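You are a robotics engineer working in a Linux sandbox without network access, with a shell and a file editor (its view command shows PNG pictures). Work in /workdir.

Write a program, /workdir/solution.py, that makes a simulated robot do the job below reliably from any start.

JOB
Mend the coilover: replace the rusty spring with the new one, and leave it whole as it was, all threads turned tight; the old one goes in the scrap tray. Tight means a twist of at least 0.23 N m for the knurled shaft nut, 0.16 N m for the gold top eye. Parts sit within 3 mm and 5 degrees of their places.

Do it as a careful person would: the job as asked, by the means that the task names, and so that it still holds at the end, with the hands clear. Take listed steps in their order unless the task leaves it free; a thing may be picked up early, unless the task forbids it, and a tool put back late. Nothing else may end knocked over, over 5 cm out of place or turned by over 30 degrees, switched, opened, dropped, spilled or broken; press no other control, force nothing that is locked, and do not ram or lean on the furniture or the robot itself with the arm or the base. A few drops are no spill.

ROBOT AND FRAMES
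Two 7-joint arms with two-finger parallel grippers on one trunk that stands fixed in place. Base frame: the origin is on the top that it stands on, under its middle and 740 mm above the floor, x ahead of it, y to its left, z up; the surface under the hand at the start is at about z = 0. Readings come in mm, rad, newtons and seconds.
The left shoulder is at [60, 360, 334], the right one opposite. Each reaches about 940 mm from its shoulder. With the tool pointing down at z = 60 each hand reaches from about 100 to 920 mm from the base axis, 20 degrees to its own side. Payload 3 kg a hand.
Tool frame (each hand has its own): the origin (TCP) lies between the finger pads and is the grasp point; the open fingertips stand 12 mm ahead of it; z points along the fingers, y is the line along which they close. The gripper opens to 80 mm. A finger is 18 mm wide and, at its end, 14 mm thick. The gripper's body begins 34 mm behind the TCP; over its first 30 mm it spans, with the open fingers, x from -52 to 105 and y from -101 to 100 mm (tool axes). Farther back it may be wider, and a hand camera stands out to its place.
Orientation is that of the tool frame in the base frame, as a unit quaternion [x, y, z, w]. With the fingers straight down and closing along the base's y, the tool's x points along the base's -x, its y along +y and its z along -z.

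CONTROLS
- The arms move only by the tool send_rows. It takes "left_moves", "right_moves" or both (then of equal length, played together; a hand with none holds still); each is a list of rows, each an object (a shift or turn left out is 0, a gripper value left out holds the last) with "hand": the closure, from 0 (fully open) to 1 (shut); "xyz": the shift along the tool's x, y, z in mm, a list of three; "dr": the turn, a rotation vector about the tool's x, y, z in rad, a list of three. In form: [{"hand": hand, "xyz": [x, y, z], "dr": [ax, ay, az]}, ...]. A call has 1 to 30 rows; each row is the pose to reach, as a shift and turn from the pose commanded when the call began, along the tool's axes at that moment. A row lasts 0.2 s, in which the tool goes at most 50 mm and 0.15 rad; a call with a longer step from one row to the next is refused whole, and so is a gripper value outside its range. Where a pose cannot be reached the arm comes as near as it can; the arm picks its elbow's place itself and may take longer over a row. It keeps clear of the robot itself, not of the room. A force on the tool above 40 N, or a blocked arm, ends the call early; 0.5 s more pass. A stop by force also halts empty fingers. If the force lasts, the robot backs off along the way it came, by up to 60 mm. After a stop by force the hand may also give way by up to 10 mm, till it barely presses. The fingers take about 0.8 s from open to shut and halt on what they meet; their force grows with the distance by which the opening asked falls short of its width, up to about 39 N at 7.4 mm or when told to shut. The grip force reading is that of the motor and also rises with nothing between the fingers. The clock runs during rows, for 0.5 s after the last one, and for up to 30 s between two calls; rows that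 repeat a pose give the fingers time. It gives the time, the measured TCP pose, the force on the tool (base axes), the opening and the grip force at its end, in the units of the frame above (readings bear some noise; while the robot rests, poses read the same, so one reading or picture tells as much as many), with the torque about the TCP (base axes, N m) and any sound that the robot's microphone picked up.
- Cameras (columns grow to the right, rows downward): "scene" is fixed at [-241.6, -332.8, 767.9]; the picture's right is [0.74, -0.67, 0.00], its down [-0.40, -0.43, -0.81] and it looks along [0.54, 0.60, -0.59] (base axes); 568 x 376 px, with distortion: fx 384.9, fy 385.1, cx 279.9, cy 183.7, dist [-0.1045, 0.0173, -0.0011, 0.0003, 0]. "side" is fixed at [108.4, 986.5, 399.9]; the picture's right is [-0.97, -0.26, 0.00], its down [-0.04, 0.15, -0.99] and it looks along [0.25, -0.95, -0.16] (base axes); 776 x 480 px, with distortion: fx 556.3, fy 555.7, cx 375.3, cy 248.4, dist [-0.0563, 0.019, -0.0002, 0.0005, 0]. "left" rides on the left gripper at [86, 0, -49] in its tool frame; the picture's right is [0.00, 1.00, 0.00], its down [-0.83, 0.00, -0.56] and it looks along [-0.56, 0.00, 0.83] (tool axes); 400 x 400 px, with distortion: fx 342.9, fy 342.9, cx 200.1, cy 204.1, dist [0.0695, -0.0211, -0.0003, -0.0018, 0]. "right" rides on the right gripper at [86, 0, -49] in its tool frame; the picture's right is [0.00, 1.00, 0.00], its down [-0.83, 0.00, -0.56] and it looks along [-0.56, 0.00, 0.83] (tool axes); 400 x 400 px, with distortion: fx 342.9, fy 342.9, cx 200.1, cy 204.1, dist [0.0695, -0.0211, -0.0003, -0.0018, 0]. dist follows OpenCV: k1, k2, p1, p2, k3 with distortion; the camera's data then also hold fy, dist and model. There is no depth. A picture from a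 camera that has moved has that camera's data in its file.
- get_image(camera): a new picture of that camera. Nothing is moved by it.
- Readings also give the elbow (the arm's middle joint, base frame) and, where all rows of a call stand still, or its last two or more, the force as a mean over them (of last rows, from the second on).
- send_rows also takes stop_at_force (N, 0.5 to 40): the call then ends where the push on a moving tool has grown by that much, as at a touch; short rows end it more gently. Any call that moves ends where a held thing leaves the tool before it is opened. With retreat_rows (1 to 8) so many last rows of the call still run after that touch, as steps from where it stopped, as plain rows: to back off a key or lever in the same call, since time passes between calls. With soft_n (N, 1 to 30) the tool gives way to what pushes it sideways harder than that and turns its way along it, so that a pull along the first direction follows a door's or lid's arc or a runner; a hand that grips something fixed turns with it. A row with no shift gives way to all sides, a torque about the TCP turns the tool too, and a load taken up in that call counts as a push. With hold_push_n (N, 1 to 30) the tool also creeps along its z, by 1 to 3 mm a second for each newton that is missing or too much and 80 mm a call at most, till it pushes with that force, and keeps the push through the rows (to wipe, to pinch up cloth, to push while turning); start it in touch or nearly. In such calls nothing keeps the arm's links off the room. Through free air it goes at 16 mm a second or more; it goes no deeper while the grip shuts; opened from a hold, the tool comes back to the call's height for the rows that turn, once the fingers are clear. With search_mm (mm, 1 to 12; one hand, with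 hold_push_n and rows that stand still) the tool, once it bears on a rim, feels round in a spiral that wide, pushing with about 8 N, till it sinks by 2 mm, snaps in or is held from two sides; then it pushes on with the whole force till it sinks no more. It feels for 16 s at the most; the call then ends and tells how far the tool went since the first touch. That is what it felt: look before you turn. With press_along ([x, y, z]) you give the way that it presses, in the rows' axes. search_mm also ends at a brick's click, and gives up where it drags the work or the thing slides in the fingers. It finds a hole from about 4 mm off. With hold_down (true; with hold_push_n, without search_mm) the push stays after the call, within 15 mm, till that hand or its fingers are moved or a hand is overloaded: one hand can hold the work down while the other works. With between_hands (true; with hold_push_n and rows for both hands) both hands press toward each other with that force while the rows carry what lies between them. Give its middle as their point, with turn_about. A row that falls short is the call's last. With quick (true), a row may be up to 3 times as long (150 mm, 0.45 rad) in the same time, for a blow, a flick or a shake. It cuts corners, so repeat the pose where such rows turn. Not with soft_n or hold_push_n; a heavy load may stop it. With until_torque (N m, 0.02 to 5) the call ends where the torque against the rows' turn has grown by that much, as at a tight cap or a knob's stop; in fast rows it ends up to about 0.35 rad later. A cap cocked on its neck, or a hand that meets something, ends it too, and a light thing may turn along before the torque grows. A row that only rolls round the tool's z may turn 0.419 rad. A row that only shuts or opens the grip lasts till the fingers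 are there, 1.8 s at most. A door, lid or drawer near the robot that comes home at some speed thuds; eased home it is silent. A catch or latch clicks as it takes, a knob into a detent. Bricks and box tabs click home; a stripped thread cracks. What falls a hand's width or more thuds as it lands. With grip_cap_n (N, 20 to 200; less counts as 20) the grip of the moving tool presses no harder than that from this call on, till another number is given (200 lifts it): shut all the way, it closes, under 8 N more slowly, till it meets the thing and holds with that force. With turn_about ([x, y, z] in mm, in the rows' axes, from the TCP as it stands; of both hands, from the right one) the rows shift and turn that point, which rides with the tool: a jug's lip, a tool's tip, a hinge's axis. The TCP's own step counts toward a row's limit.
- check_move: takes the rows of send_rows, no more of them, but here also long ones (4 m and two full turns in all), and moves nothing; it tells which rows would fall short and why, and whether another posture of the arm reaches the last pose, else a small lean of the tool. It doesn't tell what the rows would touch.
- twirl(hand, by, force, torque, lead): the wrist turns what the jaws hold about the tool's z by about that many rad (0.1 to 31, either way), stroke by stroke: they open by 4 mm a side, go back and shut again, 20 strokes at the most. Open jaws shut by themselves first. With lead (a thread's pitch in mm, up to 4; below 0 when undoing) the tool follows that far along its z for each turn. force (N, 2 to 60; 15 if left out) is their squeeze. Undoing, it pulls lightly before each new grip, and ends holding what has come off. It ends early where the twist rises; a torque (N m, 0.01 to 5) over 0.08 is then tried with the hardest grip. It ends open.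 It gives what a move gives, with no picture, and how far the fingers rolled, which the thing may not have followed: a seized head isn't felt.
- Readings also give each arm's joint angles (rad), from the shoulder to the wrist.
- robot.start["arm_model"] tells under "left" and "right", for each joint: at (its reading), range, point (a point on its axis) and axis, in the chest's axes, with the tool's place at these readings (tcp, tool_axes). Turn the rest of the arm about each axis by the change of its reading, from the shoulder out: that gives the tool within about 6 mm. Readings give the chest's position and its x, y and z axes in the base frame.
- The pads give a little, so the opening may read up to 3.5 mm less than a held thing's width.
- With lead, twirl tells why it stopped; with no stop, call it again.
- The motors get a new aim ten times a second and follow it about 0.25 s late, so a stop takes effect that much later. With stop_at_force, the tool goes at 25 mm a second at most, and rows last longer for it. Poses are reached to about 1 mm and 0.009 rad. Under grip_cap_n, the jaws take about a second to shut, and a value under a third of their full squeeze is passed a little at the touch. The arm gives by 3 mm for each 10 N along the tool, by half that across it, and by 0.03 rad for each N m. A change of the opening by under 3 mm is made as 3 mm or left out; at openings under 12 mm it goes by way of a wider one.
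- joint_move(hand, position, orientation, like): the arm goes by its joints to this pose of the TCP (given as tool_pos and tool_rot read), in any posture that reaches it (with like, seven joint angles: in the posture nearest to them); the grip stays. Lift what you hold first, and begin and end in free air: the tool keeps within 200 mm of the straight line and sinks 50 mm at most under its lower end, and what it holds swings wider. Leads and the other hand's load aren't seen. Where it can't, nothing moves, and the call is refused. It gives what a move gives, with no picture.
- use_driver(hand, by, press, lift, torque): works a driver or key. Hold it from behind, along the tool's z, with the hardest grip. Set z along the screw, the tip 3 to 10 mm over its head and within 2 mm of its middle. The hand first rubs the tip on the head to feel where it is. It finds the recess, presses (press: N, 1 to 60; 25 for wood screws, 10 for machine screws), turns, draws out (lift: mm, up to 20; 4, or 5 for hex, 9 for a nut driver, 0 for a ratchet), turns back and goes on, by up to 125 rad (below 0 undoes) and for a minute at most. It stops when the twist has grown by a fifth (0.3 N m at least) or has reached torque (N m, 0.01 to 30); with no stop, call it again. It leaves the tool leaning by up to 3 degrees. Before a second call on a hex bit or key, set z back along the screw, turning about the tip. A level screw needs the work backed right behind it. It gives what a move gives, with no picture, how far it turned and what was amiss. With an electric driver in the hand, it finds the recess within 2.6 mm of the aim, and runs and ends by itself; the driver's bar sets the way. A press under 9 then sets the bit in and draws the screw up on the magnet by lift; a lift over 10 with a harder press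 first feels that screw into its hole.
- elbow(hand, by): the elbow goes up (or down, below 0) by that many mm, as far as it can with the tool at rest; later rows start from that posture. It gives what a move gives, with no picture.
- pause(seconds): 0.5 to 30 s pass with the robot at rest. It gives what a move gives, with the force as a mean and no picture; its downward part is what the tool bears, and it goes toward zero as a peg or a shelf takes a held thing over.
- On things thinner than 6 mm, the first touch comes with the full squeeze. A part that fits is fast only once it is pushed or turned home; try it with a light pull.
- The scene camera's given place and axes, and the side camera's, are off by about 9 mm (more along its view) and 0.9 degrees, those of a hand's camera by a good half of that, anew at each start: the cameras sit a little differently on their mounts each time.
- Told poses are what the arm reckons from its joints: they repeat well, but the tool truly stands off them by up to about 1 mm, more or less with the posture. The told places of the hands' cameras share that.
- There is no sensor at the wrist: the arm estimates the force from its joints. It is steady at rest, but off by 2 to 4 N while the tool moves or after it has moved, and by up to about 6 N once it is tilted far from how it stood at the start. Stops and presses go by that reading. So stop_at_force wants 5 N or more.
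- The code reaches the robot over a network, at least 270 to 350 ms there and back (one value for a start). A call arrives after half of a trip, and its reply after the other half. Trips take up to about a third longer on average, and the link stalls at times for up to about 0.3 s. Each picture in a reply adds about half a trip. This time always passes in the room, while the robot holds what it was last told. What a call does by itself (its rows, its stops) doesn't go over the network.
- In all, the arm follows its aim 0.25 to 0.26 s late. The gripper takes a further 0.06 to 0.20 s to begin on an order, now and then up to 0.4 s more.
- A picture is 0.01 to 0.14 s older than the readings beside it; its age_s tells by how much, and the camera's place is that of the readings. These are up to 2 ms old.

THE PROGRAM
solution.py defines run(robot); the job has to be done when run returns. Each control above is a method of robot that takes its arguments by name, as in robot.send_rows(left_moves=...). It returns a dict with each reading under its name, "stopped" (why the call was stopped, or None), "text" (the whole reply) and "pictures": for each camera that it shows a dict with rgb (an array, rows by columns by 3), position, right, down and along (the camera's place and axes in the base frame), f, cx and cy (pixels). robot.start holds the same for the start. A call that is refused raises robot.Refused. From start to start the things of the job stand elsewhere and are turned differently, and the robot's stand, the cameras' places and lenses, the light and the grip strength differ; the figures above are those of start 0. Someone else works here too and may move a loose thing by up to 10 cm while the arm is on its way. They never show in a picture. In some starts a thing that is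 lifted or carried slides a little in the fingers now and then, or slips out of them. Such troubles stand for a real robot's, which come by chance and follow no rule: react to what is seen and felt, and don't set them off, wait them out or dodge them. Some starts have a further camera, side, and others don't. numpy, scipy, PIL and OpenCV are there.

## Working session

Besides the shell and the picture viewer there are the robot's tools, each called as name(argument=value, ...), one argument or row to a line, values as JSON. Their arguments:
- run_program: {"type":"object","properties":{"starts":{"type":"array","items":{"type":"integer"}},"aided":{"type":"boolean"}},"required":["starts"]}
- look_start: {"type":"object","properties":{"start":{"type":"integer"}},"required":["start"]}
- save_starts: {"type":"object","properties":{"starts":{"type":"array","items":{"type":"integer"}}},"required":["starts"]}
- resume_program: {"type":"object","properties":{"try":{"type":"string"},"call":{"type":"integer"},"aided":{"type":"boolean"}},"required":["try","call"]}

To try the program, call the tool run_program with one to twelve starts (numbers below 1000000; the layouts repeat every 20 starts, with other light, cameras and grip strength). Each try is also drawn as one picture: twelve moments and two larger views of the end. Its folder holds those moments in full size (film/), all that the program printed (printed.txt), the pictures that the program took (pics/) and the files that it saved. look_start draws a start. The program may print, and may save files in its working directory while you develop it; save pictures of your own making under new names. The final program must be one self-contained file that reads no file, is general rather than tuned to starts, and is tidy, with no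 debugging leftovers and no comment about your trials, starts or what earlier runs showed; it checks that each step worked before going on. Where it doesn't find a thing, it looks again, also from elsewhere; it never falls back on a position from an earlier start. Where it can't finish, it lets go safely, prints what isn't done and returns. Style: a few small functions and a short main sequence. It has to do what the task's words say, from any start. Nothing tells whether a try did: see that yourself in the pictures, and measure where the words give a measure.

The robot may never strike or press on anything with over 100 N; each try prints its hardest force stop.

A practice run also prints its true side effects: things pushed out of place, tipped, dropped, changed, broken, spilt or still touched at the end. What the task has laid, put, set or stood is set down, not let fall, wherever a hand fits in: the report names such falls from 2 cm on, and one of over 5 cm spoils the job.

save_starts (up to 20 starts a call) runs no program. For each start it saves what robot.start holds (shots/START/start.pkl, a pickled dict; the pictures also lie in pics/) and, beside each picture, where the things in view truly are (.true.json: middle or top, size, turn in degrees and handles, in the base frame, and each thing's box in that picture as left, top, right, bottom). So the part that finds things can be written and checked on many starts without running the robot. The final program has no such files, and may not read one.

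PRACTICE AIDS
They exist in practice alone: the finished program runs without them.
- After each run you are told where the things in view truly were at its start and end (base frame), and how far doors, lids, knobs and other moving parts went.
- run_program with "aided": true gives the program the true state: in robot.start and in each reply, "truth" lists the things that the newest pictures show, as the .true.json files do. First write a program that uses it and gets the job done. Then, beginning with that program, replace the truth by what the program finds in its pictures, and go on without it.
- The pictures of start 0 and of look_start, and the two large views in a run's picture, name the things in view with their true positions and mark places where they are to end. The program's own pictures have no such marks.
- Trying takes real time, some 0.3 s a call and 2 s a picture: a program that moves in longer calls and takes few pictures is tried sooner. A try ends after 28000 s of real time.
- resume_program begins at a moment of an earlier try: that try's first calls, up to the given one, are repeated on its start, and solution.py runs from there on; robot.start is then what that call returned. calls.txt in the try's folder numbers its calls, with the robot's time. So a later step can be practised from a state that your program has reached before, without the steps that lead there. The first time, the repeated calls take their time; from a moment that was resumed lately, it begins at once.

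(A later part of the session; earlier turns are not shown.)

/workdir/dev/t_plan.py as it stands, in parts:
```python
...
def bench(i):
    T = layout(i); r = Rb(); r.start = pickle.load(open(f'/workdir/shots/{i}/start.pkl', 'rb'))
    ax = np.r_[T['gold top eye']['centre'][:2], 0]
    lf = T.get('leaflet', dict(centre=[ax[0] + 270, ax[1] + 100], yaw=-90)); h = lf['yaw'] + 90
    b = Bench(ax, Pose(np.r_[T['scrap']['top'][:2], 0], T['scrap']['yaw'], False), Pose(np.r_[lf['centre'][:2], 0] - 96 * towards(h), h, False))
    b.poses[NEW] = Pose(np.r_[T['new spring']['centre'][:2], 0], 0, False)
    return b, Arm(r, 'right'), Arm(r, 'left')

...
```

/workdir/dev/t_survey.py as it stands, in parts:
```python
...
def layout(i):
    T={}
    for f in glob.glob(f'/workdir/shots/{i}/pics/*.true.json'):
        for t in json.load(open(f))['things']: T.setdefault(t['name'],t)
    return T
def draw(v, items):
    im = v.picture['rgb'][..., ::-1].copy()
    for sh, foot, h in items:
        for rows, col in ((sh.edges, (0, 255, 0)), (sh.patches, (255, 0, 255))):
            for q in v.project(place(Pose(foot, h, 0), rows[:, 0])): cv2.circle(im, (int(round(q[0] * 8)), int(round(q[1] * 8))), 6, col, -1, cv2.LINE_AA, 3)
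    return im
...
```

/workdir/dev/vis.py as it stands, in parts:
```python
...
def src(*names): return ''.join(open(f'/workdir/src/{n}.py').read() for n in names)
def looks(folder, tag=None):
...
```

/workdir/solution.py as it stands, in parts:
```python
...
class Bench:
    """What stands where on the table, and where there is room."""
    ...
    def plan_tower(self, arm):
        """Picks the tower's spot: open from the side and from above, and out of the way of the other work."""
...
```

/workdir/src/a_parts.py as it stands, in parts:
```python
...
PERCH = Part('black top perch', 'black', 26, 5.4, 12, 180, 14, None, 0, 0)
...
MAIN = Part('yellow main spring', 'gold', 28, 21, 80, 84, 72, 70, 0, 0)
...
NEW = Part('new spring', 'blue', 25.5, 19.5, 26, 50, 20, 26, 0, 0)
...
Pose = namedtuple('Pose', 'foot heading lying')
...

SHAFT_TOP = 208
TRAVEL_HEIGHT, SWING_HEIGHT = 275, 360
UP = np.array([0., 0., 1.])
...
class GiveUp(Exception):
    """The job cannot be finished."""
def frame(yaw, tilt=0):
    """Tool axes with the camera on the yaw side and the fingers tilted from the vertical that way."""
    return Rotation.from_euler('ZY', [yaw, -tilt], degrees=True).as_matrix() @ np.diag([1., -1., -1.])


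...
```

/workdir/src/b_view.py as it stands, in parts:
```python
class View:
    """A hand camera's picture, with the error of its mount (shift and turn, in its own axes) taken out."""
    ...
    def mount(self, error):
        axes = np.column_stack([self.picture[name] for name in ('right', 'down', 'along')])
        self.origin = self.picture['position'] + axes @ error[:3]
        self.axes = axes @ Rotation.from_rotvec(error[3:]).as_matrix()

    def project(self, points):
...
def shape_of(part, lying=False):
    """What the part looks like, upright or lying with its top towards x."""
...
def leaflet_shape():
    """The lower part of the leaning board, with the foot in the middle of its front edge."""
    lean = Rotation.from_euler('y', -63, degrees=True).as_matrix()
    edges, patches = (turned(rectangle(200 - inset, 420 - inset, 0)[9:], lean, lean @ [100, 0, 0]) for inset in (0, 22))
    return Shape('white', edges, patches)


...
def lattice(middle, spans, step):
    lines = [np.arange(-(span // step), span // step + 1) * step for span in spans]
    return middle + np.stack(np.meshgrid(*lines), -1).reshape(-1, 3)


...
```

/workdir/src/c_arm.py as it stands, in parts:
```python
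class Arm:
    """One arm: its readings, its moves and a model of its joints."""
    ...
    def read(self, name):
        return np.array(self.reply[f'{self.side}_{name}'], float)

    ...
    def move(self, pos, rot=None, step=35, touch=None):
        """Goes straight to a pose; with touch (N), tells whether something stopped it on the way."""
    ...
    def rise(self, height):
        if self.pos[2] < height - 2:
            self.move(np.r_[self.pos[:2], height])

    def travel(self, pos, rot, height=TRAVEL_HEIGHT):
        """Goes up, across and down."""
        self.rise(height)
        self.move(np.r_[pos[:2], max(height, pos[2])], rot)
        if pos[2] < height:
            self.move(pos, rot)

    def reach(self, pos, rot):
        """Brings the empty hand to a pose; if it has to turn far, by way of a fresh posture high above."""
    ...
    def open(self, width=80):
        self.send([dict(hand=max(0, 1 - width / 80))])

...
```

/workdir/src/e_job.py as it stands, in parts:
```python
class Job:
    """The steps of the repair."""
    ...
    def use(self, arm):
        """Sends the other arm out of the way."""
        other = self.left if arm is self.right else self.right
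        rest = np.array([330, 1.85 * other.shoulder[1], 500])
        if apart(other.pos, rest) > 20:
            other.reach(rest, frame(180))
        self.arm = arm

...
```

```bash
cd /workdir; cat src/c_arm.py src/d_bench.py
```

```text
class Arm:
    """One arm: its readings, its moves and a model of its joints."""

    def __init__(self, robot, side):
        self.robot, self.side, self.reply = robot, side, robot.start
        self.model = {key: np.array(value) for key, value in robot.start['arm_model'][side].items()}
        self.chest = np.array(robot.start['chest position'])
        self.shoulder = self.model['point'][0] + self.chest
        self.camera_error = np.zeros(6)

    def read(self, name):
        return np.array(self.reply[f'{self.side}_{name}'], float)

    pos = property(lambda self: self.read('tool_pos'))
    rot = property(lambda self: Rotation.from_quat(self.read('tool_rot')).as_matrix())
    width = property(lambda self: float(self.read('width')))

    def send(self, rows, **options):
        """Plays the rows; tells whether they were stopped early."""
        self.reply = self.robot.send_rows(**{f'{self.side}_moves': rows}, **options)
        if 'left the tool' in (self.reply['stopped'] or ''):
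            raise Retry('it slipped out of the fingers')
        return bool(self.reply['stopped'])

    def move(self, pos, rot=None, step=35, touch=None):
        """Goes straight to a pose; with touch (N), tells whether something stopped it on the way."""
        shift = self.rot.T @ (pos - self.pos)
        turn = np.zeros(3) if rot is None else Rotation.from_matrix(self.rot.T @ rot).as_rotvec()
        low, high = self.model['range'][6]
        if abs(turn[2]) > 1.2 and not low < self.read('joint angles')[6] + turn[2] < high:
            turn *= 1 - 2 * np.pi / np.linalg.norm(turn)
        count = int(max(np.linalg.norm(shift) / step, np.linalg.norm(turn) / 0.13)) + 1
        rows = [dict(xyz=list(shift * k / count), dr=list(turn * k / count)) for k in range(1, min(count, 30) + 1)]
        stopped = self.send(rows, **({'stop_at_force': touch} if touch else {}))
        if count > 30 and not stopped:
            return self.move(pos, rot, step, touch)
        if not (touch and stopped) and np.linalg.norm(pos - self.pos) > 6:
            raise Retry(f'the {self.side} arm fell short')
        return stopped

    def rise(self, height):
        if self.pos[2] < height - 2:
            self.move(np.r_[self.pos[:2], height])

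    def travel(self, pos, rot, height=TRAVEL_HEIGHT):
        """Goes up, across and down."""
        self.rise(height)
        self.move(np.r_[pos[:2], max(height, pos[2])], rot)
        if pos[2] < height:
            self.move(pos, rot)

    def reach(self, pos, rot):
        """Brings the empty hand to a pose; if it has to turn far, by way of a fresh posture high above."""
        if Rotation.from_matrix(self.rot.T @ rot).magnitude() < 0.9 and sideways(rot) == sideways(self.rot):
            return self.move(pos, rot) if apart(pos, self.pos) < 25 else self.travel(pos, rot)
        above = np.r_[pos[:2], max(pos[2], SWING_HEIGHT)]
        joints = self.solve(above, rot)
        if joints is None:
            raise Retry(f'the {self.side} arm cannot get there')
        self.rise(SWING_HEIGHT)
        self.reply = self.robot.joint_move(hand=self.side, position=list(above), like=list(joints),
                                           orientation=list(Rotation.from_matrix(rot).as_quat()))
        self.move(pos, rot)

    def roll(self, angle, pitch=0, **options):
        """Turns about the tool's z, following a thread of that pitch."""
        steps = np.linspace(0, angle, int(abs(angle) / 0.35) + 2)[1:]
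        return self.send([dict(dr=[0, 0, a], xyz=[0, 0, a * pitch / (2 * np.pi)]) for a in steps], **options)

    def open(self, width=80):
        self.send([dict(hand=max(0, 1 - width / 80))])

    def close(self):
        self.send([dict(hand=1)])

    def skeleton(self, joints):
        """Tool position and axes, and a point on each joint's axis with its direction."""
        axes = self.model['axis'] / np.linalg.norm(self.model['axis'], axis=1, keepdims=True)
        turns = Rotation.from_rotvec(axes * (joints - self.model['at'])[:, None]).as_matrix()
        rot, shift, points, directions = np.eye(3), self.chest, [], []
        for point, axis, turn in zip(self.model['point'], axes, turns):
            points.append(rot @ point + shift)
            directions.append(rot @ axis)
            rot, shift = rot @ turn, shift + rot @ (point - turn @ point)
        return rot @ self.model['tcp'] + shift, rot @ self.model['tool_axes'].T, np.array(points), np.array(directions)

    def solve(self, pos, rot):
        """Joint angles for a pose, elbow up and off the joints' limits, or None."""
        bearing = np.arctan2(*(pos - self.shoulder)[1::-1])
        last = (bearing - np.arctan2(-rot[0, 1], rot[1, 1]) + np.pi / 4 + np.pi) % (2 * np.pi) - np.pi - np.pi / 4
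        joints = np.array(SIDE_POSTURE if sideways(rot) else [bearing, 0.3, 0, 2.1, 0, 0.75, last])
        for _ in range(40):
            tcp, axes, points, directions = self.skeleton(joints)
            error = np.r_[(pos - tcp) / 300, Rotation.from_matrix(rot @ axes.T).as_rotvec()]
            if np.linalg.norm(error) < 0.003:
                return joints
            jacobian = np.vstack([np.cross(directions, tcp - points).T / 300, directions.T])
            change = jacobian.T @ np.linalg.solve(jacobian @ jacobian.T + 1e-3 * np.eye(6), error)
            joints = np.clip(joints + change * min(1, 0.4 / abs(change).max()), *(self.model['range'] + [0.08, -0.08]).T)
        return None

    def balls(self, pos, rot, opening=80, joints=None):
        """Balls (x, y, z, radius) that fill the hand and, given the joint angles, the forearm."""
        fingers = [(0, side * (opening / 2 + out), z, radius) for side in (-1, 1)
                   for out, z, radius in ((7, 3, 9), (12, -12, 10), (20, -26, 12))]
        body = [(x, y, z, 20) for x in (-32, 12) for y in range(-81, 82, 27) for z in (-54, -80)]
        balls = np.array(fingers + body + [(55, 0, -58, 22), (83, 0, -58, 22), (0, 0, -130, 48), (0, 0, -190, 52)], float)
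        balls[:, :3] = balls[:, :3] @ rot.T + pos
        if joints is None:
            return balls
        points = self.skeleton(joints)[2]
        return np.vstack([balls, np.c_[np.linspace(points[5], points[3], 6), np.full(6, 72)]])


def clearance(balls, posts):
    """Least gap between balls (x, y, z, radius) and upright posts (x, y, radius, height)."""
    balls, posts = np.asarray(balls, float)[:, None], np.asarray(posts, float)
    beside = np.hypot(balls[..., 0] - posts[:, 0], balls[..., 1] - posts[:, 1]) - posts[:, 2]
    return (np.maximum(beside, balls[..., 2] - posts[:, 3]) - balls[..., 3]).min()


def opening_for(part):
    return 46 if part is EYE else min(80, 2 * part.radius + 22)


def frames(*tilts):
    """Tool axes all round at these tilts, the easiest first."""
    return [frame(270 + turn, tilt) for tilt in tilts for turn in sorted(range(-180, 180, 15), key=abs)]


class Bench:
    """What stands where on the table, and where there is room."""

    def __init__(self, axis, tray, leaflet):
        self.axis, self.tray, self.leaflet = axis, tray, leaflet
        self.tower = self.tower_side = self.side_room = None
        self.poses = {part: Pose(axis + part.level * UP, 270, False)
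                      for part in (EYE, NUT, PERCH, WASHER, SEAT, MAIN, COUPLER, RUSTY)}

    def on_damper(self, pose):
        return apart(pose.foot, self.axis) < 10 and pose.foot[2] > 40

    def in_tray(self, pose):
        along, across = (abs((pose.foot - self.tray.foot) @ towards(self.tray.heading + turn)) for turn in (0, 90))
        return along < 50 and across < 35 and pose.foot[2] < 10

    def tower_top(self, part):
        """Where the part's foot goes on the tower."""
        below, height = ON_TOWER[part]
        return np.r_[(self.poses[below].foot if below else self.tower)[:2], height]

    def on_tower(self, part, pose):
        return not pose.lying and apart(pose.foot, self.tower) < 12 and abs(pose.foot[2] - ON_TOWER[part][1]) < 5

    def posts(self, without=None):
        """Everything in the way, as upright posts: robot, damper, tray, leaflet, wall and loose parts."""
        x, y, _ = self.axis
        posts = [(0, 0, 42, 900), (60, 360, 75, 400), (60, -360, 75, 400), (45, 360, 100, 25), (45, -360, 100, 25)]
        posts += [(x, y, 6, SHAFT_TOP), (x, y, 16, 130), (x, y, 30, 50)] + [(x, y - dy, 15, 42) for dy in (40, 55, 72)]
        posts += [(x + dx, y + dy, 23, 12) for dx in (-26, 26) for dy in (-42, 0, 42)]
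        rim = [(u, v) for u in np.linspace(-67, 67, 12) for v in np.linspace(-52, 52, 10) if abs(u) > 66 or abs(v) > 51]
        posts += [(*place(self.tray, [u, v, 0])[:2], 6, 28) for u, v in rim]
        board = [(*place(self.leaflet, [u, v, 0])[:2], 14, min(265, 2 * u))
                 for u in (10, 30, 50, 70, 90, 115, 145, 180) for v in np.linspace(-205, 205, 21)]
        posts += board + [(max(board)[0] + 9020, 0, 9000, 2000)]
        for part, pose in self.poses.items():
            if part is not without:
                reach = np.hypot(part.radius, part.height / 2) if pose.lying else part.radius
                posts.append((*pose.foot[:2], reach, pose.foot[2] + (2 * part.radius if pose.lying else part.height)))
        return np.array(posts)

    def room(self, arm, pos, rot, opening, posts, wanted):
        """Whether the arm reaches the pose, and comes down to it with that much clearance."""
        if clearance(arm.balls(pos, rot, opening), posts) < wanted:
            return False
        joints = arm.solve(pos, rot)
        return (joints is not None and clearance(arm.balls(pos, rot, opening, joints), posts) >= wanted
                and arm.solve(np.r_[pos[:2], SWING_HEIGHT], rot) is not None)

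    def spots(self, posts, radius):
        """Bare spots of the table in front of the robot, the nearest to the damper first."""
        grid = [np.array([x, y, 0.]) for x in range(140, 620, 20) for y in range(-380, 320, 20)]
        grid.sort(key=lambda spot: apart(spot, self.axis))
        return (spot for spot in grid if apart(spot, self.tray.foot) > 60 and clearance([(*spot[:2], 0, radius)], posts) > 0)

    @staticmethod
    def side_poses(spot, rot):
        """The lowest poses of the hand as it looks at and grips a spring there from the side."""
        return [(point(MAIN, spot, rot), rot) for point in (grasp_point, look_point)]

    def plan_tower(self, arm):
        """Picks the tower's spot: open from the side and from above, and out of the way of the other work."""
        def balls(poses):
            return np.vstack([arm.balls(pos, rot, 80, arm.solve(pos, rot)) for pos, rot in poses])

        posts, at_damper = self.posts(), balls(self.side_poses(self.axis, SIDE))
        for wanted in (20, 12, 4):
            for spot in self.spots(posts, 60):
                if (min(apart(spot, self.poses[NEW].foot), apart(spot, self.tray.foot)) < 105 + wanted
                        or clearance(at_damper, [(*spot[:2], 28, 115)]) < wanted):
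                    continue
                for rot in (frame(yaw, 72) for yaw in (90, 75, 105, 60, 120)):
                    if all(self.room(arm, *pose, 80, posts, wanted) for pose in self.side_poses(spot, rot)):
                        self.tower, self.tower_side = spot, rot
                        self.side_room = np.vstack([at_damper, balls(self.side_poses(spot, rot))])
                        return
        raise GiveUp('there is no room to stand the main spring')

    def free_spot(self, part, grips):
        """A spot where the part can wait, open to each of the grips (arm, choice of tool axes)."""
        posts = self.posts(without=part)
        reserved = np.vstack([posts, (*self.tower[:2], 40, 1)])
        for wanted in (18, 10, 4):
            for spot in self.spots(reserved, part.radius + wanted + 15):
                if (clearance(self.side_room, [(*spot[:2], part.radius, part.height)]) > min(wanted, 15)
                        and all(any(self.room(arm, spot + part.hold * UP, rot, opening_for(part), posts, wanted)
                                    for rot in choice) for arm, choice in grips)):
                    return spot
        raise GiveUp(f'there is no room for the {part.name}')

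    def grip_at(self, part, pos, arms, choice):
        """The first arm and tool axes that leave good room round the part there, else the tightest fit."""
        posts = self.posts(without=part)
        for wanted in (16, 7, 0, -7):
            for arm in arms:
                for rot in choice:
                    if self.room(arm, pos, rot, opening_for(part), posts, wanted):
                        return arm, rot
        return None, None
```

```bash
cd /workdir; cat src/e_job.py; cat dev/aid0.py dev/aid1.py dev/trace.py
```

```text
class Job:
    """The steps of the repair."""

    def __init__(self, robot):
        self.right, self.left = Arm(robot, 'right'), Arm(robot, 'left')
        self.arm, self.bench, self.side_axis, self.tight = self.right, None, None, set()

    def use(self, arm):
        """Sends the other arm out of the way."""
        other = self.left if arm is self.right else self.right
        rest = np.array([330, 1.85 * other.shoulder[1], 500])
        if apart(other.pos, rest) > 20:
            other.reach(rest, frame(180))
        self.arm = arm

    def grip_for(self, part, pose, goal):
        """The arm and the tool axes with which to take the part from its pose towards the goal."""
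        bench = self.bench
        if bench.on_damper(pose):
            return self.right, SIDE if part.side_hold else TOP
        if goal == 'damper' and part.side_hold and bench.on_tower(part, pose):
            return self.right, bench.tower_side
        if part is EYE:
            choice = [frame(pose.heading + turn, tilt) for tilt in (0, 20, 35) for turn in (0, 180)]
        else:
            choice = frames(0, 20, 35)
        arm, rot = bench.grip_at(part, pose.foot + part.hold * UP, (self.right, self.left), choice)
        if arm is None:
            raise GiveUp(f'the {part.name} is out of reach')
        return arm, rot

    def find(self, part, goal):
        """Looks at the part from where it can be gripped; gives its pose and the tool axes for that."""
        guess = self.bench.poses[part]
        for _ in range(5):
            arm, rot = self.grip_for(part, guess, goal)
            self.use(arm)
            arm.reach(look_point(part, guess.foot, rot), rot)
            pose = self.measure(part, guess)
            if pose and np.linalg.norm(pose.foot - guess.foot) < 10 and pose.lying == guess.lying:
                self.bench.poses[part] = pose
                return pose, rot
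            guess = self.bench.poses[part] = pose or self.search(part)
        raise GiveUp(f'the {part.name} cannot be found')

    def arrived(self, part, pose, goal):
        bench = self.bench
        if pose.lying:
            return False
        if goal == 'damper':
            return (np.linalg.norm(pose.foot - bench.axis - part.level * UP) < 3.5
                    and (not part.pitch or part in self.tight))
        if goal == 'tray':
            return bench.in_tray(pose)
        return bench.on_tower(part, pose) if goal == 'tower' else pose.foot[2] < 5 and not bench.in_tray(pose)

    def bring(self, part, goal):
        """Gets the part to the 'damper', the 'tower', the 'tray' or the 'table', and sees it there."""
        for _ in range(12):
            try:
                pose, rot = self.find(part, goal)
                if self.arrived(part, pose, goal):
                    return
                foot, put_rot = self.destination(part, rot, goal)
                self.pick(part, pose, rot)
                self.put(part, foot, put_rot)
            except Retry as trouble:
                print(f'{part.name}: {trouble}')
                self.let_go(part)
        raise GiveUp(f'the {part.name} did not get to the {goal}')

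    def destination(self, part, rot, goal):
        """Where this grip can take the part: to its goal, or else to a place on the way."""
        bench, arm = self.bench, self.arm
        tilt = round(np.degrees(np.arccos(min(1, -rot[2, 2]))))
        if sideways(rot):
            return (bench.axis + part.level * UP, SIDE) if goal == 'damper' else (bench.tower_top(part), bench.tower_side)
        if arm is self.right and goal == 'damper' and not part.side_hold and tilt == 0:
            return bench.axis + part.level * UP, TOP
        if arm is self.right and part.side_hold:
            foot = bench.tray.foot + 4 * UP if goal == 'tray' else bench.tower_top(part)
            choice = frames(tilt, 20) if goal == 'tray' else frames(tilt)
            put_rot = bench.grip_at(part, foot + part.hold * UP, [arm], choice)[1]
            if put_rot is not None:
                return foot, put_rot
        level = [TOP] if part is EYE else frames(0)
        choice = level if arm is self.right and tilt == 0 else frames(tilt)
        foot = bench.free_spot(part, [(arm, choice), (self.right, level)])
        return foot, bench.grip_at(part, foot + part.hold * UP, [arm], choice)[1]

    def pick(self, part, pose, rot):
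        arm, mounted = self.arm, self.bench.on_damper(pose)
        if mounted and part is COUPLER:
            self.side_axis = pose.foot * (1 - UP)
        foot = np.r_[self.bench.axis[:2], pose.foot[2]] if mounted and not sideways(rot) else pose.foot
        grasp = grasp_point(part, foot, rot)
        arm.open(opening_for(part))
        arm.move(np.r_[grasp[:2], arm.pos[2]], rot)
        if arm.move(grasp, rot, step=5, touch=8) and arm.pos[2] > grasp[2] + 2:
            raise Retry('something is in the way of the fingers')
        arm.close()
        if not self.holding(part):
            raise Retry('the fingers missed it')
        if mounted:
            if part.pitch:
                self.unscrew(part)
            arm.send([dict(xyz=list(arm.rot.T @ (rise * UP))) for rise in np.arange(6, SHAFT_TOP + 16 - foot[2], 6)])

    def holding(self, part):
        return abs(self.arm.width - (14 if part is EYE else 2 * part.radius - 1.5)) < 4

    def put(self, part, foot, rot):
        arm, bench = self.arm, self.bench
        mounting = bench.on_damper(Pose(foot, 0, False))
        target = grasp_point(part, np.r_[self.side_axis[:2], foot[2]] if mounting and sideways(rot) else foot, rot)
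        hold = target[2] - foot[2]
        bench.poses[part] = Pose(foot, np.degrees(np.arctan2(rot[1, 0], rot[0, 0])), False)
        self.tight.discard(part)
        arm.travel(np.r_[target[:2], hold + (SHAFT_TOP + 10 if mounting else foot[2] + 30)], rot,
                   max(TRAVEL_HEIGHT, SHAFT_TOP + 20 + hold))
        if mounting:
            self.slide_on(part, target + part.pitch * part.turns * UP)
            if part.pitch:
                self.screw_on(part)
        elif not arm.move(target - 6 * UP, step=3, touch=6):
            raise Retry('nothing bears it there')
        arm.open(opening_for(part))

    def slide_on(self, part, target):
        """Lowers the held part over the shaft, feeling for the hole if it lands on the tip."""
        arm = self.arm
        arm.move(target - 4 * UP, step=3, touch=6)
        if arm.pos[2] > target[2] + 2.5 and part.bore:
            arm.send([{}] * 3, hold_push_n=8, search_mm=5, press_along=list(arm.rot.T @ -UP))
            arm.move(np.r_[arm.pos[:2], target[2] - 4], step=3, touch=6)
        if arm.pos[2] > target[2] + 4:
            raise Retry('it sticks on the shaft')

    def regrip(self, part, yaw, undone):
        """Takes a new hold on a threaded part that is undone by that many rad."""
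        arm = self.arm
        arm.open(opening_for(part) - 6)
        arm.roll(np.radians(np.degrees(np.arctan2(arm.rot[1, 0], arm.rot[0, 0]) - np.pi / 2) % 360 + 90 - yaw))
        lift = part.pitch * np.clip(undone / (2 * np.pi), 0, part.turns)
        arm.move(self.bench.axis + (part.level + part.hold + lift) * UP, frame(yaw))
        arm.close()

    def lifts(self):
        """Pulls lightly on what is held: whether it comes along."""
        before = self.arm.pos[2]
        self.arm.send([dict(xyz=[0, 0, -3])])
        if self.arm.pos[2] > before + 1.5:
            return True
        self.arm.send([dict(xyz=[0, 0, 3])])
        return False

    def unscrew(self, part):
        self.arm.roll(-np.pi / 2, part.pitch)
        for stroke in range(2 * part.turns + 10):
            if self.lifts():
                return
            self.regrip(part, 180, (stroke + 0.5) * np.pi)
            self.arm.roll(-np.pi, part.pitch)
        raise GiveUp(f'the {part.name} does not come off')

    def screw_on(self, part):
        arm = self.arm
        arm.roll(np.pi / 2, part.pitch)
        if self.lifts():
            raise Retry('the thread did not catch')
        undone = (part.turns - 0.25) * 2 * np.pi
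        while undone > 0.41:
            self.regrip(part, 360, undone)
            angle = min(np.pi, undone - 0.4)
            undone = 0 if arm.roll(angle, part.pitch, until_torque=0.6) else undone - angle
        self.tighten(part)
        self.tight.add(part)

    def tighten(self, part):
        arm = self.arm
        for k in range(24):
            arm.roll(0.07)
            print('      tighten', part.name[:9], k, 'yaw %.0f' % (np.degrees(np.arctan2(arm.rot[1, 0], arm.rot[0, 0])) % 360), 'Mz', arm.read('moment')[2], 'w', arm.width, [t['yaw'] for t in arm.reply.get('truth', []) if t['name'] == part.name], arm.reply.get('sound', ''))
            if part is EYE and arm.width > 16:
                return

    def let_go(self, part):
        """After a mishap: puts down what is still held, opens and rises."""
        arm = self.arm
        if self.holding(part) and arm.read('gripper_force') > 10:
            arm.rise(max(TRAVEL_HEIGHT, SHAFT_TOP + 20 + part.hold))
            self.put(part, *self.destination(part, arm.rot, 'tower' if part.side_hold else 'table'))
        arm.open(opening_for(part))
        arm.rise(arm.pos[2] + 40)


def run(robot):
    job = Job(robot)
    try:
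        job.survey()
        for part in (EYE, NUT, PERCH, WASHER, SEAT):
            job.bring(part, 'table')
        for part in (MAIN, COUPLER, RUSTY):
            job.bring(part, 'tower')
        job.bring(RUSTY, 'tray')
        for part in (NEW, COUPLER, MAIN, SEAT, WASHER, PERCH, NUT, EYE):
            job.bring(part, 'damper')
        print('The coilover is mended.')
    except GiveUp as reason:
        print(f'Not done: {reason}.')
    job.arm.open()
    job.arm.rise(SWING_HEIGHT)

import json, os, sys
np.set_printoptions(precision=1, suppress=True, linewidth=200)
sys.stdout = open('log.txt', 'w', buffering=1)
TRUTH = {}
def shoot(arm, tag):
    r = arm.robot.get_image(camera=arm.side)
    T = {t['name']: t for t in r.get('truth', [])}; TRUTH.update(T)
    import pickle
    pic = dict(r['pictures'][arm.side]); pic['rgb'] = cv2.imencode('.png', pic['rgb'])[1]
    with open('looks.pkl', 'ab') as f: pickle.dump(dict(tag=tag, pic=pic, truth=T, pos=arm.pos, rot=arm.rot, side=arm.side, width=arm.width), f)
    return r['pictures'][arm.side]

def true_pose(part, T=None):
    t = (T or TRUTH).get(part.name)
    if t is None: return None
    z = t['foot_top_z'][0] + (1 if part is MAIN and t['tilt'] < 3 else 0)
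    return Pose(np.r_[t['centre'][:2], z].astype(float), t['yaw'], t['tilt'] > 40)
def desc(rot): return '%d/%d' % (round(np.degrees(np.arctan2(-rot[0, 1], rot[1, 1])) + 180) % 360, round(np.degrees(np.arccos(min(1, -rot[2, 2])))))
def a_survey(self):
    R = self.right; self.use(R)
    for y in (-230, 0, 230):
        R.reach(np.array([240., y, 480]), frame(180, 22)); shoot(R, 'survey')
    ax = np.r_[TRUTH['gold top eye']['centre'][:2], 0.]; lf = TRUTH['leaflet']; h = lf['yaw'] + 90
    self.bench = b = Bench(ax, Pose(np.r_[TRUTH['scrap']['top'][:2], 0], TRUTH['scrap']['yaw'], False), Pose(np.r_[lf['centre'][:2], 0] - 96 * towards(h), h, False))
    b.poses[NEW] = true_pose(NEW)
    b.plan_tower(R); print('tower', b.tower, desc(b.tower_side))
    R.reach(ax + 300 * UP, frame(180))
    for yaw, off, z in ((180, (0, 0), 270), (180, (50, 30), 330), (360, (0, 0), 270), (360, (50, -30), 330), (270, (-25, -35), 285), (270, (-25, 35), 285), (270, (0, 0), 270)):
        rot = frame(yaw); R.move(ax + z * UP - rot @ np.r_[off, 0], rot); shoot(R, 'calib')
def a_measure(self, part, guess):
    TRUTH.pop(part.name, None); shoot(self.arm, 'look ' + part.name); return true_pose(part)
def a_search(self, part):
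    self.use(self.right); TRUTH.pop(part.name, None)
    for y in (-230, 0, 230):
        self.right.reach(np.array([240., y, 480]), frame(180, 22)); shoot(self.right, 'search ' + part.name)
    print('   searched', TRUTH.get(part.name))
    if part.name not in TRUTH: raise GiveUp('lost ' + part.name)
    return true_pose(part)
Job.survey, Job.measure, Job.search = a_survey, a_measure, a_search

def _wrap(cls, name, show):
    f = getattr(cls, name)
    def g(self, *a, **k):
        try: r = f(self, *a, **k)
        except Retry as e:
            show(self, a, 'RETRY %s' % e); raise
        show(self, a, r); return r
    setattr(cls, name, g)
def _tru(arm, part):
    return [(t['centre'], t['yaw'], t['tilt']) for t in arm.reply.get('truth', []) if t['name'] == part.name]
def _st(job): a = job.arm; return 't%d %s %s %s w%.1f g%.0f F%s' % (a.reply['clock'], a.side[0], a.pos, desc(a.rot), a.width, a.read('gripper_force'), a.read('wrist_force'))
_wrap(Job, 'find', lambda j, a, r: print('find', a[0].name, a[1], r if isinstance(r, str) else (r[0].foot, round(r[0].heading), r[0].lying), _st(j)))
for _n in ('pick', 'put', 'slide_on', 'unscrew', 'let_go'):
    _wrap(Job, _n, lambda j, a, r, n=_n: print('  ', n, r or '', _st(j), _tru(j.arm, a[0])))
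_send = Arm.send
def send(self, rows, **o):
    try: return _send(self, rows, **o)
    finally:
        st = self.reply['stopped']; snd = [l for l in self.reply['text'].split('\n') if 'sound' in l or 'heard' in l]
        if snd or (st and 'as much as was asked' not in st): print('      STOP t%d' % self.reply['clock'], self.pos, (st or '')[:110], snd)
Arm.send = send
_close = Arm.close
def close(self):
    p = self.pos; _close(self)
    if self.pos[2] > 150 and apart(p, self.pos) > 0.9: print('      close shift', self.pos - p, desc(self.rot))
Arm.close = close
```

View /workdir/start0/pics/000_scene.png

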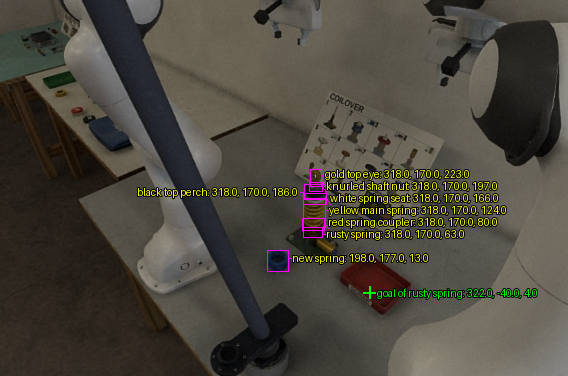

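```bash
cd /workdir; cat dev/vis.py dev/t_survey.py dev/mont.py dev/t_plan.py; ls runs/019_start103 runs/020_start5; nproc; free -g; cat shots/0/pics/*right*.true.json | head -c 3000
```

```text
import pickle, glob, sys, time
def src(*names): return ''.join(open(f'/workdir/src/{n}.py').read() for n in names)
def looks(folder, tag=None):
    import cv2
    out = []
    with open(folder + '/looks.pkl', 'rb') as f:
        while True:
            try: d = pickle.load(f)
            except EOFError: return out
            if tag is None or d['tag'].startswith(tag):
                d['pic']['rgb'] = cv2.imdecode(d['pic']['rgb'], 1); out.append(d)
from vis import *
import json
exec(src('a_parts', 'b_view'))
np.set_printoptions(precision=1, suppress=True)
def layout(i):
    T={}
    for f in glob.glob(f'/workdir/shots/{i}/pics/*.true.json'):
        for t in json.load(open(f))['things']: T.setdefault(t['name'],t)
    return T
def draw(v, items):
    im = v.picture['rgb'][..., ::-1].copy()
    for sh, foot, h in items:
        for rows, col in ((sh.edges, (0, 255, 0)), (sh.patches, (255, 0, 255))):
            for q in v.project(place(Pose(foot, h, 0), rows[:, 0])): cv2.circle(im, (int(round(q[0] * 8)), int(round(q[1] * 8))), 6, col, -1, cv2.LINE_AA, 3)
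    return im
if __name__ == '__main__':
  ims = []
  for run in sys.argv[1:]:
    T = layout(int(run.split('start')[1]) % 20); t0 = time.time()
    V = [View(l['pic'], np.zeros(6)) for l in looks(run, 'survey')]
    table = lambda step: lattice([330, 50, 0], (300, 480, 0), step)
    pl = fit(V, PLATE, table(8), [0], 8, 3); tr = fit(V, TRAY, table(12), np.arange(0, 180, 20), 12, 3)
    lf = fit(V, leaflet_shape(), lattice([480, 200, 0], (160, 320, 0), 8), np.arange(-24, 25, 3), 8, 3)
    nw = fit(V, shape_of(NEW), table(5), [0], 5, 2)
    out = f"{run[-9:]} plate {pl[0]:.2f} {pl[1][:2] - T['gold top eye']['centre'][:2]} tray {tr[0]:.2f} {tr[1][:2] - T['scrap']['top'][:2]} {(tr[2] - T['scrap']['yaw'] + 90) % 180 - 90:.0f} new {nw[0]:.2f} {nw[1][:2] - T['new spring']['centre'][:2]} leaflet {lf[0]:.2f}"
    if 'leaflet' in T: out += f" {(lf[1] + 96 * towards(lf[2]))[:2] - T['leaflet']['centre'][:2]} {lf[2] - 90 - T['leaflet']['yaw']:.0f}"
    print(out, '%.0fs' % (time.time() - t0))
    ims += [draw(v, [(PLATE, *pl[1:]), (TRAY, *tr[1:]), (leaflet_shape(), *lf[1:]), (shape_of(NEW), *nw[1:])]) for v in V[1:3]]
  ims = ims[:8]; cv2.imwrite('/workdir/m.png', np.vstack([np.hstack(ims[k:k + 4]) for k in range(0, len(ims) - 3, 4)]))
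import sys,cv2,numpy as np,os
# usage: mont.py out scale cols files...
out,scale,cols=sys.argv[1],float(sys.argv[2]),int(sys.argv[3]); fs=sys.argv[4:]
ims=[]
for f in fs:
    im=cv2.imread(f); s=scale*400/im.shape[0]
    im=cv2.resize(im,None,fx=s,fy=s,interpolation=cv2.INTER_CUBIC if s>1 else cv2.INTER_AREA)
    cv2.putText(im,'/'.join(f.split('/')[-3::2])[:-4],(3,12),0,0.42,(0,255,0),1); ims.append(im)
H=max(i.shape[0] for i in ims); W=max(i.shape[1] for i in ims)
ims=[np.pad(i,((0,H-i.shape[0]),(0,W-i.shape[1]),(0,0))) for i in ims]
while len(ims)%cols: ims.append(np.zeros_like(ims[0]))
cv2.imwrite(out,np.vstack([np.hstack(ims[r:r+cols]) for r in range(0,len(ims),cols)]))
import sys, pickle, time, json
exec(open('/workdir/src/a_parts.py').read() + open('/workdir/src/c_arm.py').read() + open('/workdir/src/d_bench.py').read())
np.set_printoptions(precision=0, suppress=True)
class Rb: pass
def layout(i):
    T={}
    for c in ['scene','side','left','right']:
        try:
            for t in json.load(open(f'/workdir/shots/{i}/pics/000_{c}.true.json'))['things']: T.setdefault(t['name'],t)
        except FileNotFoundError: pass
    return T
def bench(i):
    T = layout(i); r = Rb(); r.start = pickle.load(open(f'/workdir/shots/{i}/start.pkl', 'rb'))
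    ax = np.r_[T['gold top eye']['centre'][:2], 0]
    lf = T.get('leaflet', dict(centre=[ax[0] + 270, ax[1] + 100], yaw=-90)); h = lf['yaw'] + 90
    b = Bench(ax, Pose(np.r_[T['scrap']['top'][:2], 0], T['scrap']['yaw'], False), Pose(np.r_[lf['centre'][:2], 0] - 96 * towards(h), h, False))
    b.poses[NEW] = Pose(np.r_[T['new spring']['centre'][:2], 0], 0, False)
    return b, Arm(r, 'right'), Arm(r, 'left')

def desc(rot): return '%d/%d' % (round(np.degrees(np.arctan2(-rot[0, 1], rot[1, 1])) + 180) % 360, round(np.degrees(np.arccos(min(1, -rot[2, 2])))))
if __name__ == '__main__':
  for i in range(20):
    t = time.time(); b, R, L = bench(i)
    try:
        b.plan_tower(R); out = []
        for p in (EYE, NUT, PERCH, WASHER, SEAT):
            s = b.free_spot(p, [(R, frames(0))]); b.poses[p] = Pose(s, 0, False); out.append((s - b.axis)[:2])
        b.poses[MAIN] = Pose(b.tower, 0, False); b.poses[COUPLER] = Pose(b.tower + 76 * UP, 0, False); del b.poses[RUSTY]
        g = []
        for p, pos, arms, fr in ((RUSTY, b.tray.foot + 24 * UP, [R], frames(0, 20)), (NEW, b.poses[NEW].foot + 20 * UP, [R, L], frames(0, 20, 35))):
            a, rot = b.grip_at(p, pos, arms, fr); g.append(a and (a.side, desc(rot), round(clearance(a.balls(pos, rot, 73, a.solve(pos, rot)), b.posts(p)))))
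        print(i, b.axis[:2], 'tower', b.tower[:2], desc(b.tower_side), *out, g, '%.1fs' % (time.time() - t))
    except GiveUp as e: print(i, e)
runs/019_start103:
calls.txt
film
film.png
log.txt
looks.pkl
pics
printed.txt
solution.py

runs/020_start5:
calls.txt
film
film.png
log.txt
looks.pkl
pics
printed.txt
solution.py
2
               total        used        free      shared  buff/cache   available
Mem:               3           0           3           0           0           3
Swap:              0           0           0
{"time_s": 0.0, "things": [{"name": "new spring", "centre": [198.0, 177.0, 13.0], "size": [52.0, 50.0, 27.0], "yaw": 117.0, "tilt": 0, "foot_top_z": [0.0, 26.0]}, {"name": "red spring coupler", "centre": [318.0, 170.0, 80.0], "size": [56.0, 56.0, 16.0], "yaw": -90.0, "tilt": 0, "foot_top_z": [72.0, 88.0]}, {"name": "yellow main spring", "centre": [318.0, 170.0, 124.0], "size": [56.0, 56.0, 82.0], "yaw": -90.0, "tilt": 0, "foot_top_z": [83.0, 165.0]}, {"name": "white spring seat", "centre": [318.0, 170.0, 166.0], "size": [54.0, 54.0, 12.0], "yaw": -90.0, "tilt": 0, "foot_top_z": [160.0, 172.0]}, {"name": "bronze thrust washer", "centre": [318.0, 170.0, 176.0], "size": [42.0, 42.0, 8.0], "yaw": -90.0, "tilt": 0, "foot_top_z": [172.0, 180.0]}, {"name": "black top perch", "centre": [318.0, 170.0, 186.0], "size": [52.0, 52.0, 12.0], "yaw": -90.0, "tilt": 0, "foot_top_z": [180.0, 192.0]}, {"name": "knurled shaft nut", "centre": [318.0, 170.0, 197.0], "size": [31.0, 30.0, 10.0], "yaw": -90.0, "tilt": 0, "foot_top_z": [192.0, 202.0]}, {"name": "gold top eye", "centre": [318.0, 170.0, 223.0], "size": [30.0, 22.0, 39.0], "yaw": -90.0, "tilt": 0, "foot_top_z": [203.0, 243.0]}, {"name": "rusty spring", "centre": [318.0, 170.0, 63.0], "size": [52.0, 50.0, 27.0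], "yaw": -90.0, "tilt": 0, "foot_top_z": [50.0, 76.0]}, {"name": "scrap", "top": [322.0, -40.0, 4.0], "size": [134.0, 104.0], "yaw": -92.0}]}
```

```bash
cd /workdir
cat > dev/t_calib.py <<'E'
from vis import *
from t_survey import layout, draw
exec(src('a_parts', 'b_view'))
np.set_printoptions(precision=2, suppress=True, linewidth=200)
ims = []
for run in sys.argv[1:]:
    T = layout(int(run.split('start')[1]) % 20); ax = np.r_[T['gold top eye']['centre'][:2], 0.]
    L = looks(run, 'calib'); V = [View(l['pic'], np.zeros(6)) for l in L]
    sh = shape_of(PERCH); pix = []
    for v in V:
        s, foot, _ = fit([v], sh, lattice(ax + 180 * UP, (20, 20, 0), 2), [0], 2, 0.5)
        pix.append(v.project(foot + 6 * UP)); print('   %.2f' % s, foot - ax, pix[-1])
        ims.append(draw(v, [(sh, foot, 0)]))
    def res(p):
        for v in V: v.mount(p[:6])
        return np.r_[np.concatenate([v.project(np.r_[p[6:], 186]) - q for v, q in zip(V, pix)]), p[:3] / 5, p[3:6] / 0.01]
    r = least_squares(res, np.r_[np.zeros(6), ax[:2]], loss='soft_l1')
    print(run, 'err', r.x[:3], np.degrees(r.x[3:6]), 'axis', r.x[6:] - ax[:2], 'res', r.fun[:-6])
cv2.imwrite('/workdir/m.png', np.vstack([np.hstack(ims[k:k + 4]) for k in (0, 4)]))
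E
cd dev; python3 t_calib.py ../runs/019_start103 ../runs/019_start110
```

```text
   0.56 [ -4.25   2.38 180.  ] [207.87 188.24]
   0.59 [ -1.25   1.25 180.  ] [262.99  47.44]
   0.50 [ -2.75  -4.75 180.  ] [207.98 191.02]
   0.43 [ -4.    -4.25 180.  ] [145.79 218.74]
   0.51 [  4.5   -3.88 180.  ] [207.05 190.54]
   0.56 [  1.88  -3.75 180.  ] [145.61  49.12]
   0.55 [  5.62   2.5  180.  ] [208.29 187.1 ]
../runs/019_start103 err [-3.46  4.54 -3.74] [ 0.29 -0.01  0.56] axis [ 0.53 -0.48] res [ 0.86  1.05  0.   -0.29  0.    0.03 -0.08 -0.68 -0.2  -0.51  0.32 -0.1  -1.06  0.69]
   0.50 [ -6.   2. 180.] [202.33 184.61]
   0.56 [ -3.88  -0.12 180.  ] [257.32  42.63]
   0.47 [ -0.88  -5.62 180.  ] [201.2  186.14]
   0.46 [ -1.75  -6.12 180.  ] [140.75 210.15]
   0.48 [  6.88   0.25 180.  ] [201.29 184.08]
   0.50 [  2.38   0.62 180.  ] [140.78  48.1 ]
   0.46 [  3.25   6.75 180.  ] [203.43 185.95]
   0.49 [  2.12   8.38 180.  ] [262.17 211.15]
../runs/019_start110 err [-1.35  5.76 -4.06] [0.   0.14 0.7 ] axis [0.15 1.04] res [-0.42 -0.55 -0.09  0.35 -0.32  0.38  0.72  0.71  0.09  0.55  0.63 -2.31 -0.35 -0.11  0.05 -0.16]
```

View /workdir/m.png

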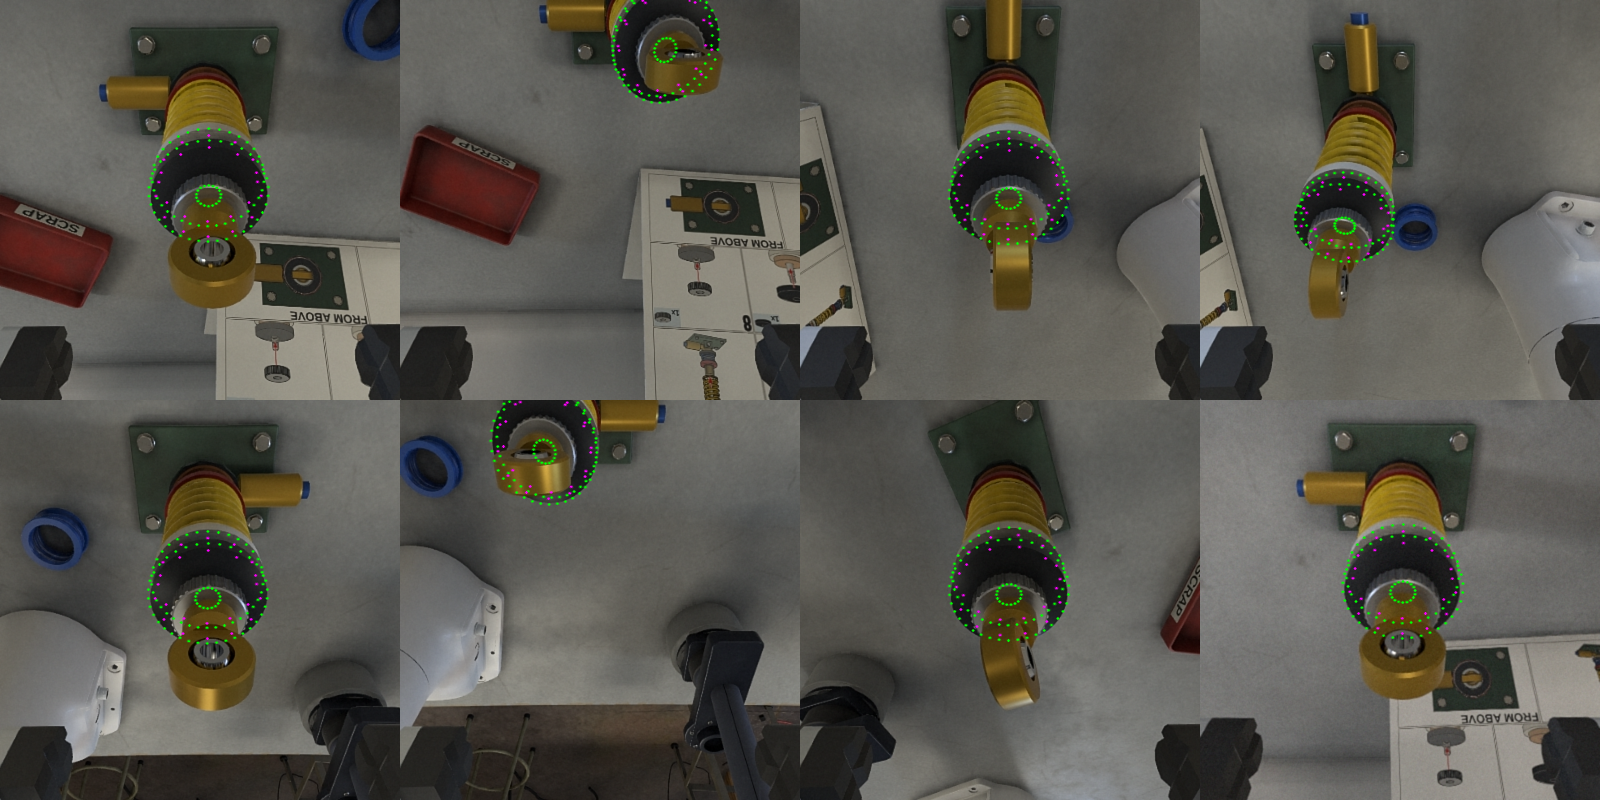

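```bash
cd /workdir; python3 - <<'E'
import re
p='src/c_arm.py'; s=open(p).read()
s=s.replace('''    def send(self, rows, **options):''','''    def view(self):
        return View(self.robot.get_image(camera=self.side)['pictures'][self.side], self.camera_error)

    def send(self, rows, **options):''')
open(p,'w').write(s)
p='src/e_job.py'; s=open(p).read()
s=s.replace('''    def grip_for(self, part, pose, goal):''','''    def overview(self, x=280):
        """Pictures of the whole table from high above."""
        self.use(self.right)
        views = []
        for y in (-230, 0, 230):
            self.right.reach(np.array([x, y, 480.]), frame(180, 22))
            views.append(self.right.view())
        return views

    def survey(self):
        """Finds damper, tray, leaflet and new spring, and plans where to work."""
        views = []
        for x in (280, 220, 340):
            views += self.overview(x)
            found = [fit(views, PLATE, lattice(TABLE, TABLE_SPAN, 8), [0], 8, 3),
                     fit(views, TRAY, lattice(TABLE, TABLE_SPAN, 12), np.arange(0, 180, 20), 12, 3),
                     fit(views, leaflet_shape(), lattice([480, 200, 0], (160, 320, 0), 8), np.arange(-24, 25, 3), 8, 3),
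                     fit(views, shape_of(NEW), lattice(TABLE, TABLE_SPAN, 5), [0], 5, 2)]
            if min(score for score, _, _ in found) > 0.35:
                break
        else:
            raise GiveUp('damper, tray, leaflet and new spring are not all in sight')
        plate, tray, leaflet, spring = (Pose(foot, heading, False) for _, foot, heading in found)
        self.bench = Bench(self.calibrate(plate.foot), tray, leaflet)
        self.bench.poses[NEW] = spring
        self.bench.plan_tower(self.right)

    def calibrate(self, axis):
        """Looks at the perch from all round: that gives the error of the camera's mount, and the damper's axis."""
        arm, views, rim = self.right, [], shape_of(PERCH)
        for yaw, x, y, z in ((180, 0, 45, 340), (180, 0, 0, 270), (360, 0, 0, 270), (360, 0, -45, 340),
                             (270, -25, -35, 285), (270, -25, 35, 285), (270, 20, 0, 270), (270, 0, 0, 270)):
            arm.travel(axis + z * UP - frame(yaw) @ [x, y, 0], frame(yaw), 0)
            views.append(arm.view())

        def misses(guess):
            for view in views:
                view.mount(guess[:6])
            seen = [view.project(np.r_[guess[6:], PERCH.level]) for view in views]
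            return np.r_[np.ravel(seen - pixels), guess[:3] / 5, guess[3:6] / 0.01]

        for span in (24, 4):
            feet = lattice(axis + PERCH.level * UP, (span, span, 0), 2)
            pixels = np.array([view.project(fit([view], rim, feet, [0], 2, 0.5)[1]) for view in views])
            best = least_squares(misses, np.r_[np.zeros(6), axis[:2]], loss='soft_l1').x
            residue, axis = np.median(abs(misses(best))), np.r_[best[6:], 0]
        if residue > 1.5:
            raise GiveUp('the top of the coilover cannot be made out')
        arm.camera_error = best[:6]
        return axis

    def grip_for(self, part, pose, goal):''')
open(p,'w').write(s)
p='src/a_parts.py'; s=open(p).read()
s=s.replace('''SHAFT_TOP = 208''','''TABLE, TABLE_SPAN = (330, 50, 0), (300, 480, 0)
SHAFT_TOP = 208''')
open(p,'w').write(s)
E
cat > dev/aid0.py <<'E'

import json, os, sys, pickle
np.set_printoptions(precision=1, suppress=True, linewidth=200)
sys.stdout = open('log.txt', 'w', buffering=1)
TRUTH = {}; TAG = ['survey']
def _view(arm):
    r = arm.robot.get_image(camera=arm.side)
    T = {t['name']: t for t in r.get('truth', [])}; TRUTH.update(T)
    pic = dict(r['pictures'][arm.side]); pic['rgb'] = cv2.imencode('.png', pic['rgb'])[1]
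    with open('looks.pkl', 'ab') as f: pickle.dump(dict(tag=TAG[0], pic=pic, truth=T, pos=arm.pos, rot=arm.rot, side=arm.side, width=arm.width, err=arm.camera_error, clock=arm.reply['clock']), f)
    return View(r['pictures'][arm.side], arm.camera_error)
Arm.view = _view
def true_pose(part, T=None):
    t = (T or TRUTH).get(part.name)
    if t is None: return None
    z = t['foot_top_z'][0] + (1 if part is MAIN and t['tilt'] < 3 else 0)
    return Pose(np.r_[t['centre'][:2], z].astype(float), t['yaw'], t['tilt'] > 40)
def desc(rot): return '%d/%d' % (round(np.degrees(np.arctan2(-rot[0, 1], rot[1, 1])) + 180) % 360, round(np.degrees(np.arccos(min(1, -rot[2, 2])))))
E
cat > dev/aid1.py <<'E'

def a_measure(self, part, guess):
    TRUTH.pop(part.name, None); TAG[0] = 'look ' + part.name; arm = self.arm
    arm.view(); p = arm.pos; arm.move(p + 70 * UP); arm.view()
    return true_pose(part)
def a_search(self, part):
    TRUTH.pop(part.name, None); TAG[0] = 'search ' + part.name; self.overview()
    print('   searched', TRUTH.get(part.name))
    if part.name not in TRUTH: raise GiveUp('lost ' + part.name)
    return true_pose(part)
Job.measure, Job.search = a_measure, a_search
_pick = Job.pick
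def a_pick(self, part, pose, rot):
    _pick(self, part, pose, rot)
    self.arm.rise(self.arm.pos[2] + 40); TAG[0] = 'held ' + part.name; self.arm.view()
Job.pick = a_pick
_slide = Job.slide_on
def a_slide(self, part, target):
    TAG[0] = 'over ' + part.name; self.arm.view(); print('      over', self.arm.pos, [(t['centre'], t['tilt']) for t in [TRUTH.get(part.name)] if t]); return _slide(self, part, target)
Job.slide_on = a_slide
E
cat >> dev/trace.py <<'E'
_survey = Job.survey
def survey(self):
    _survey(self); b = self.bench
    print('survey', b.axis, 'true', TRUTH.get('gold top eye', {}).get('centre'), 'tray', b.tray, 'new', b.poses[NEW].foot, 'tower', b.tower, desc(b.tower_side), 'cam', self.right.camera_error[:3], np.degrees(self.right.camera_error[3:]), list(self.right.reply['pictures']))
Job.survey = survey
E
cat > build.sh <<'E'
#!/bin/bash
cd /workdir; cat src/*.py "$@" > solution.py; python3 -m py_compile solution.py
E
chmod +x build.sh; ./build.sh dev/aid0.py dev/aid1.py dev/trace.py
```

```text
(no output)
```

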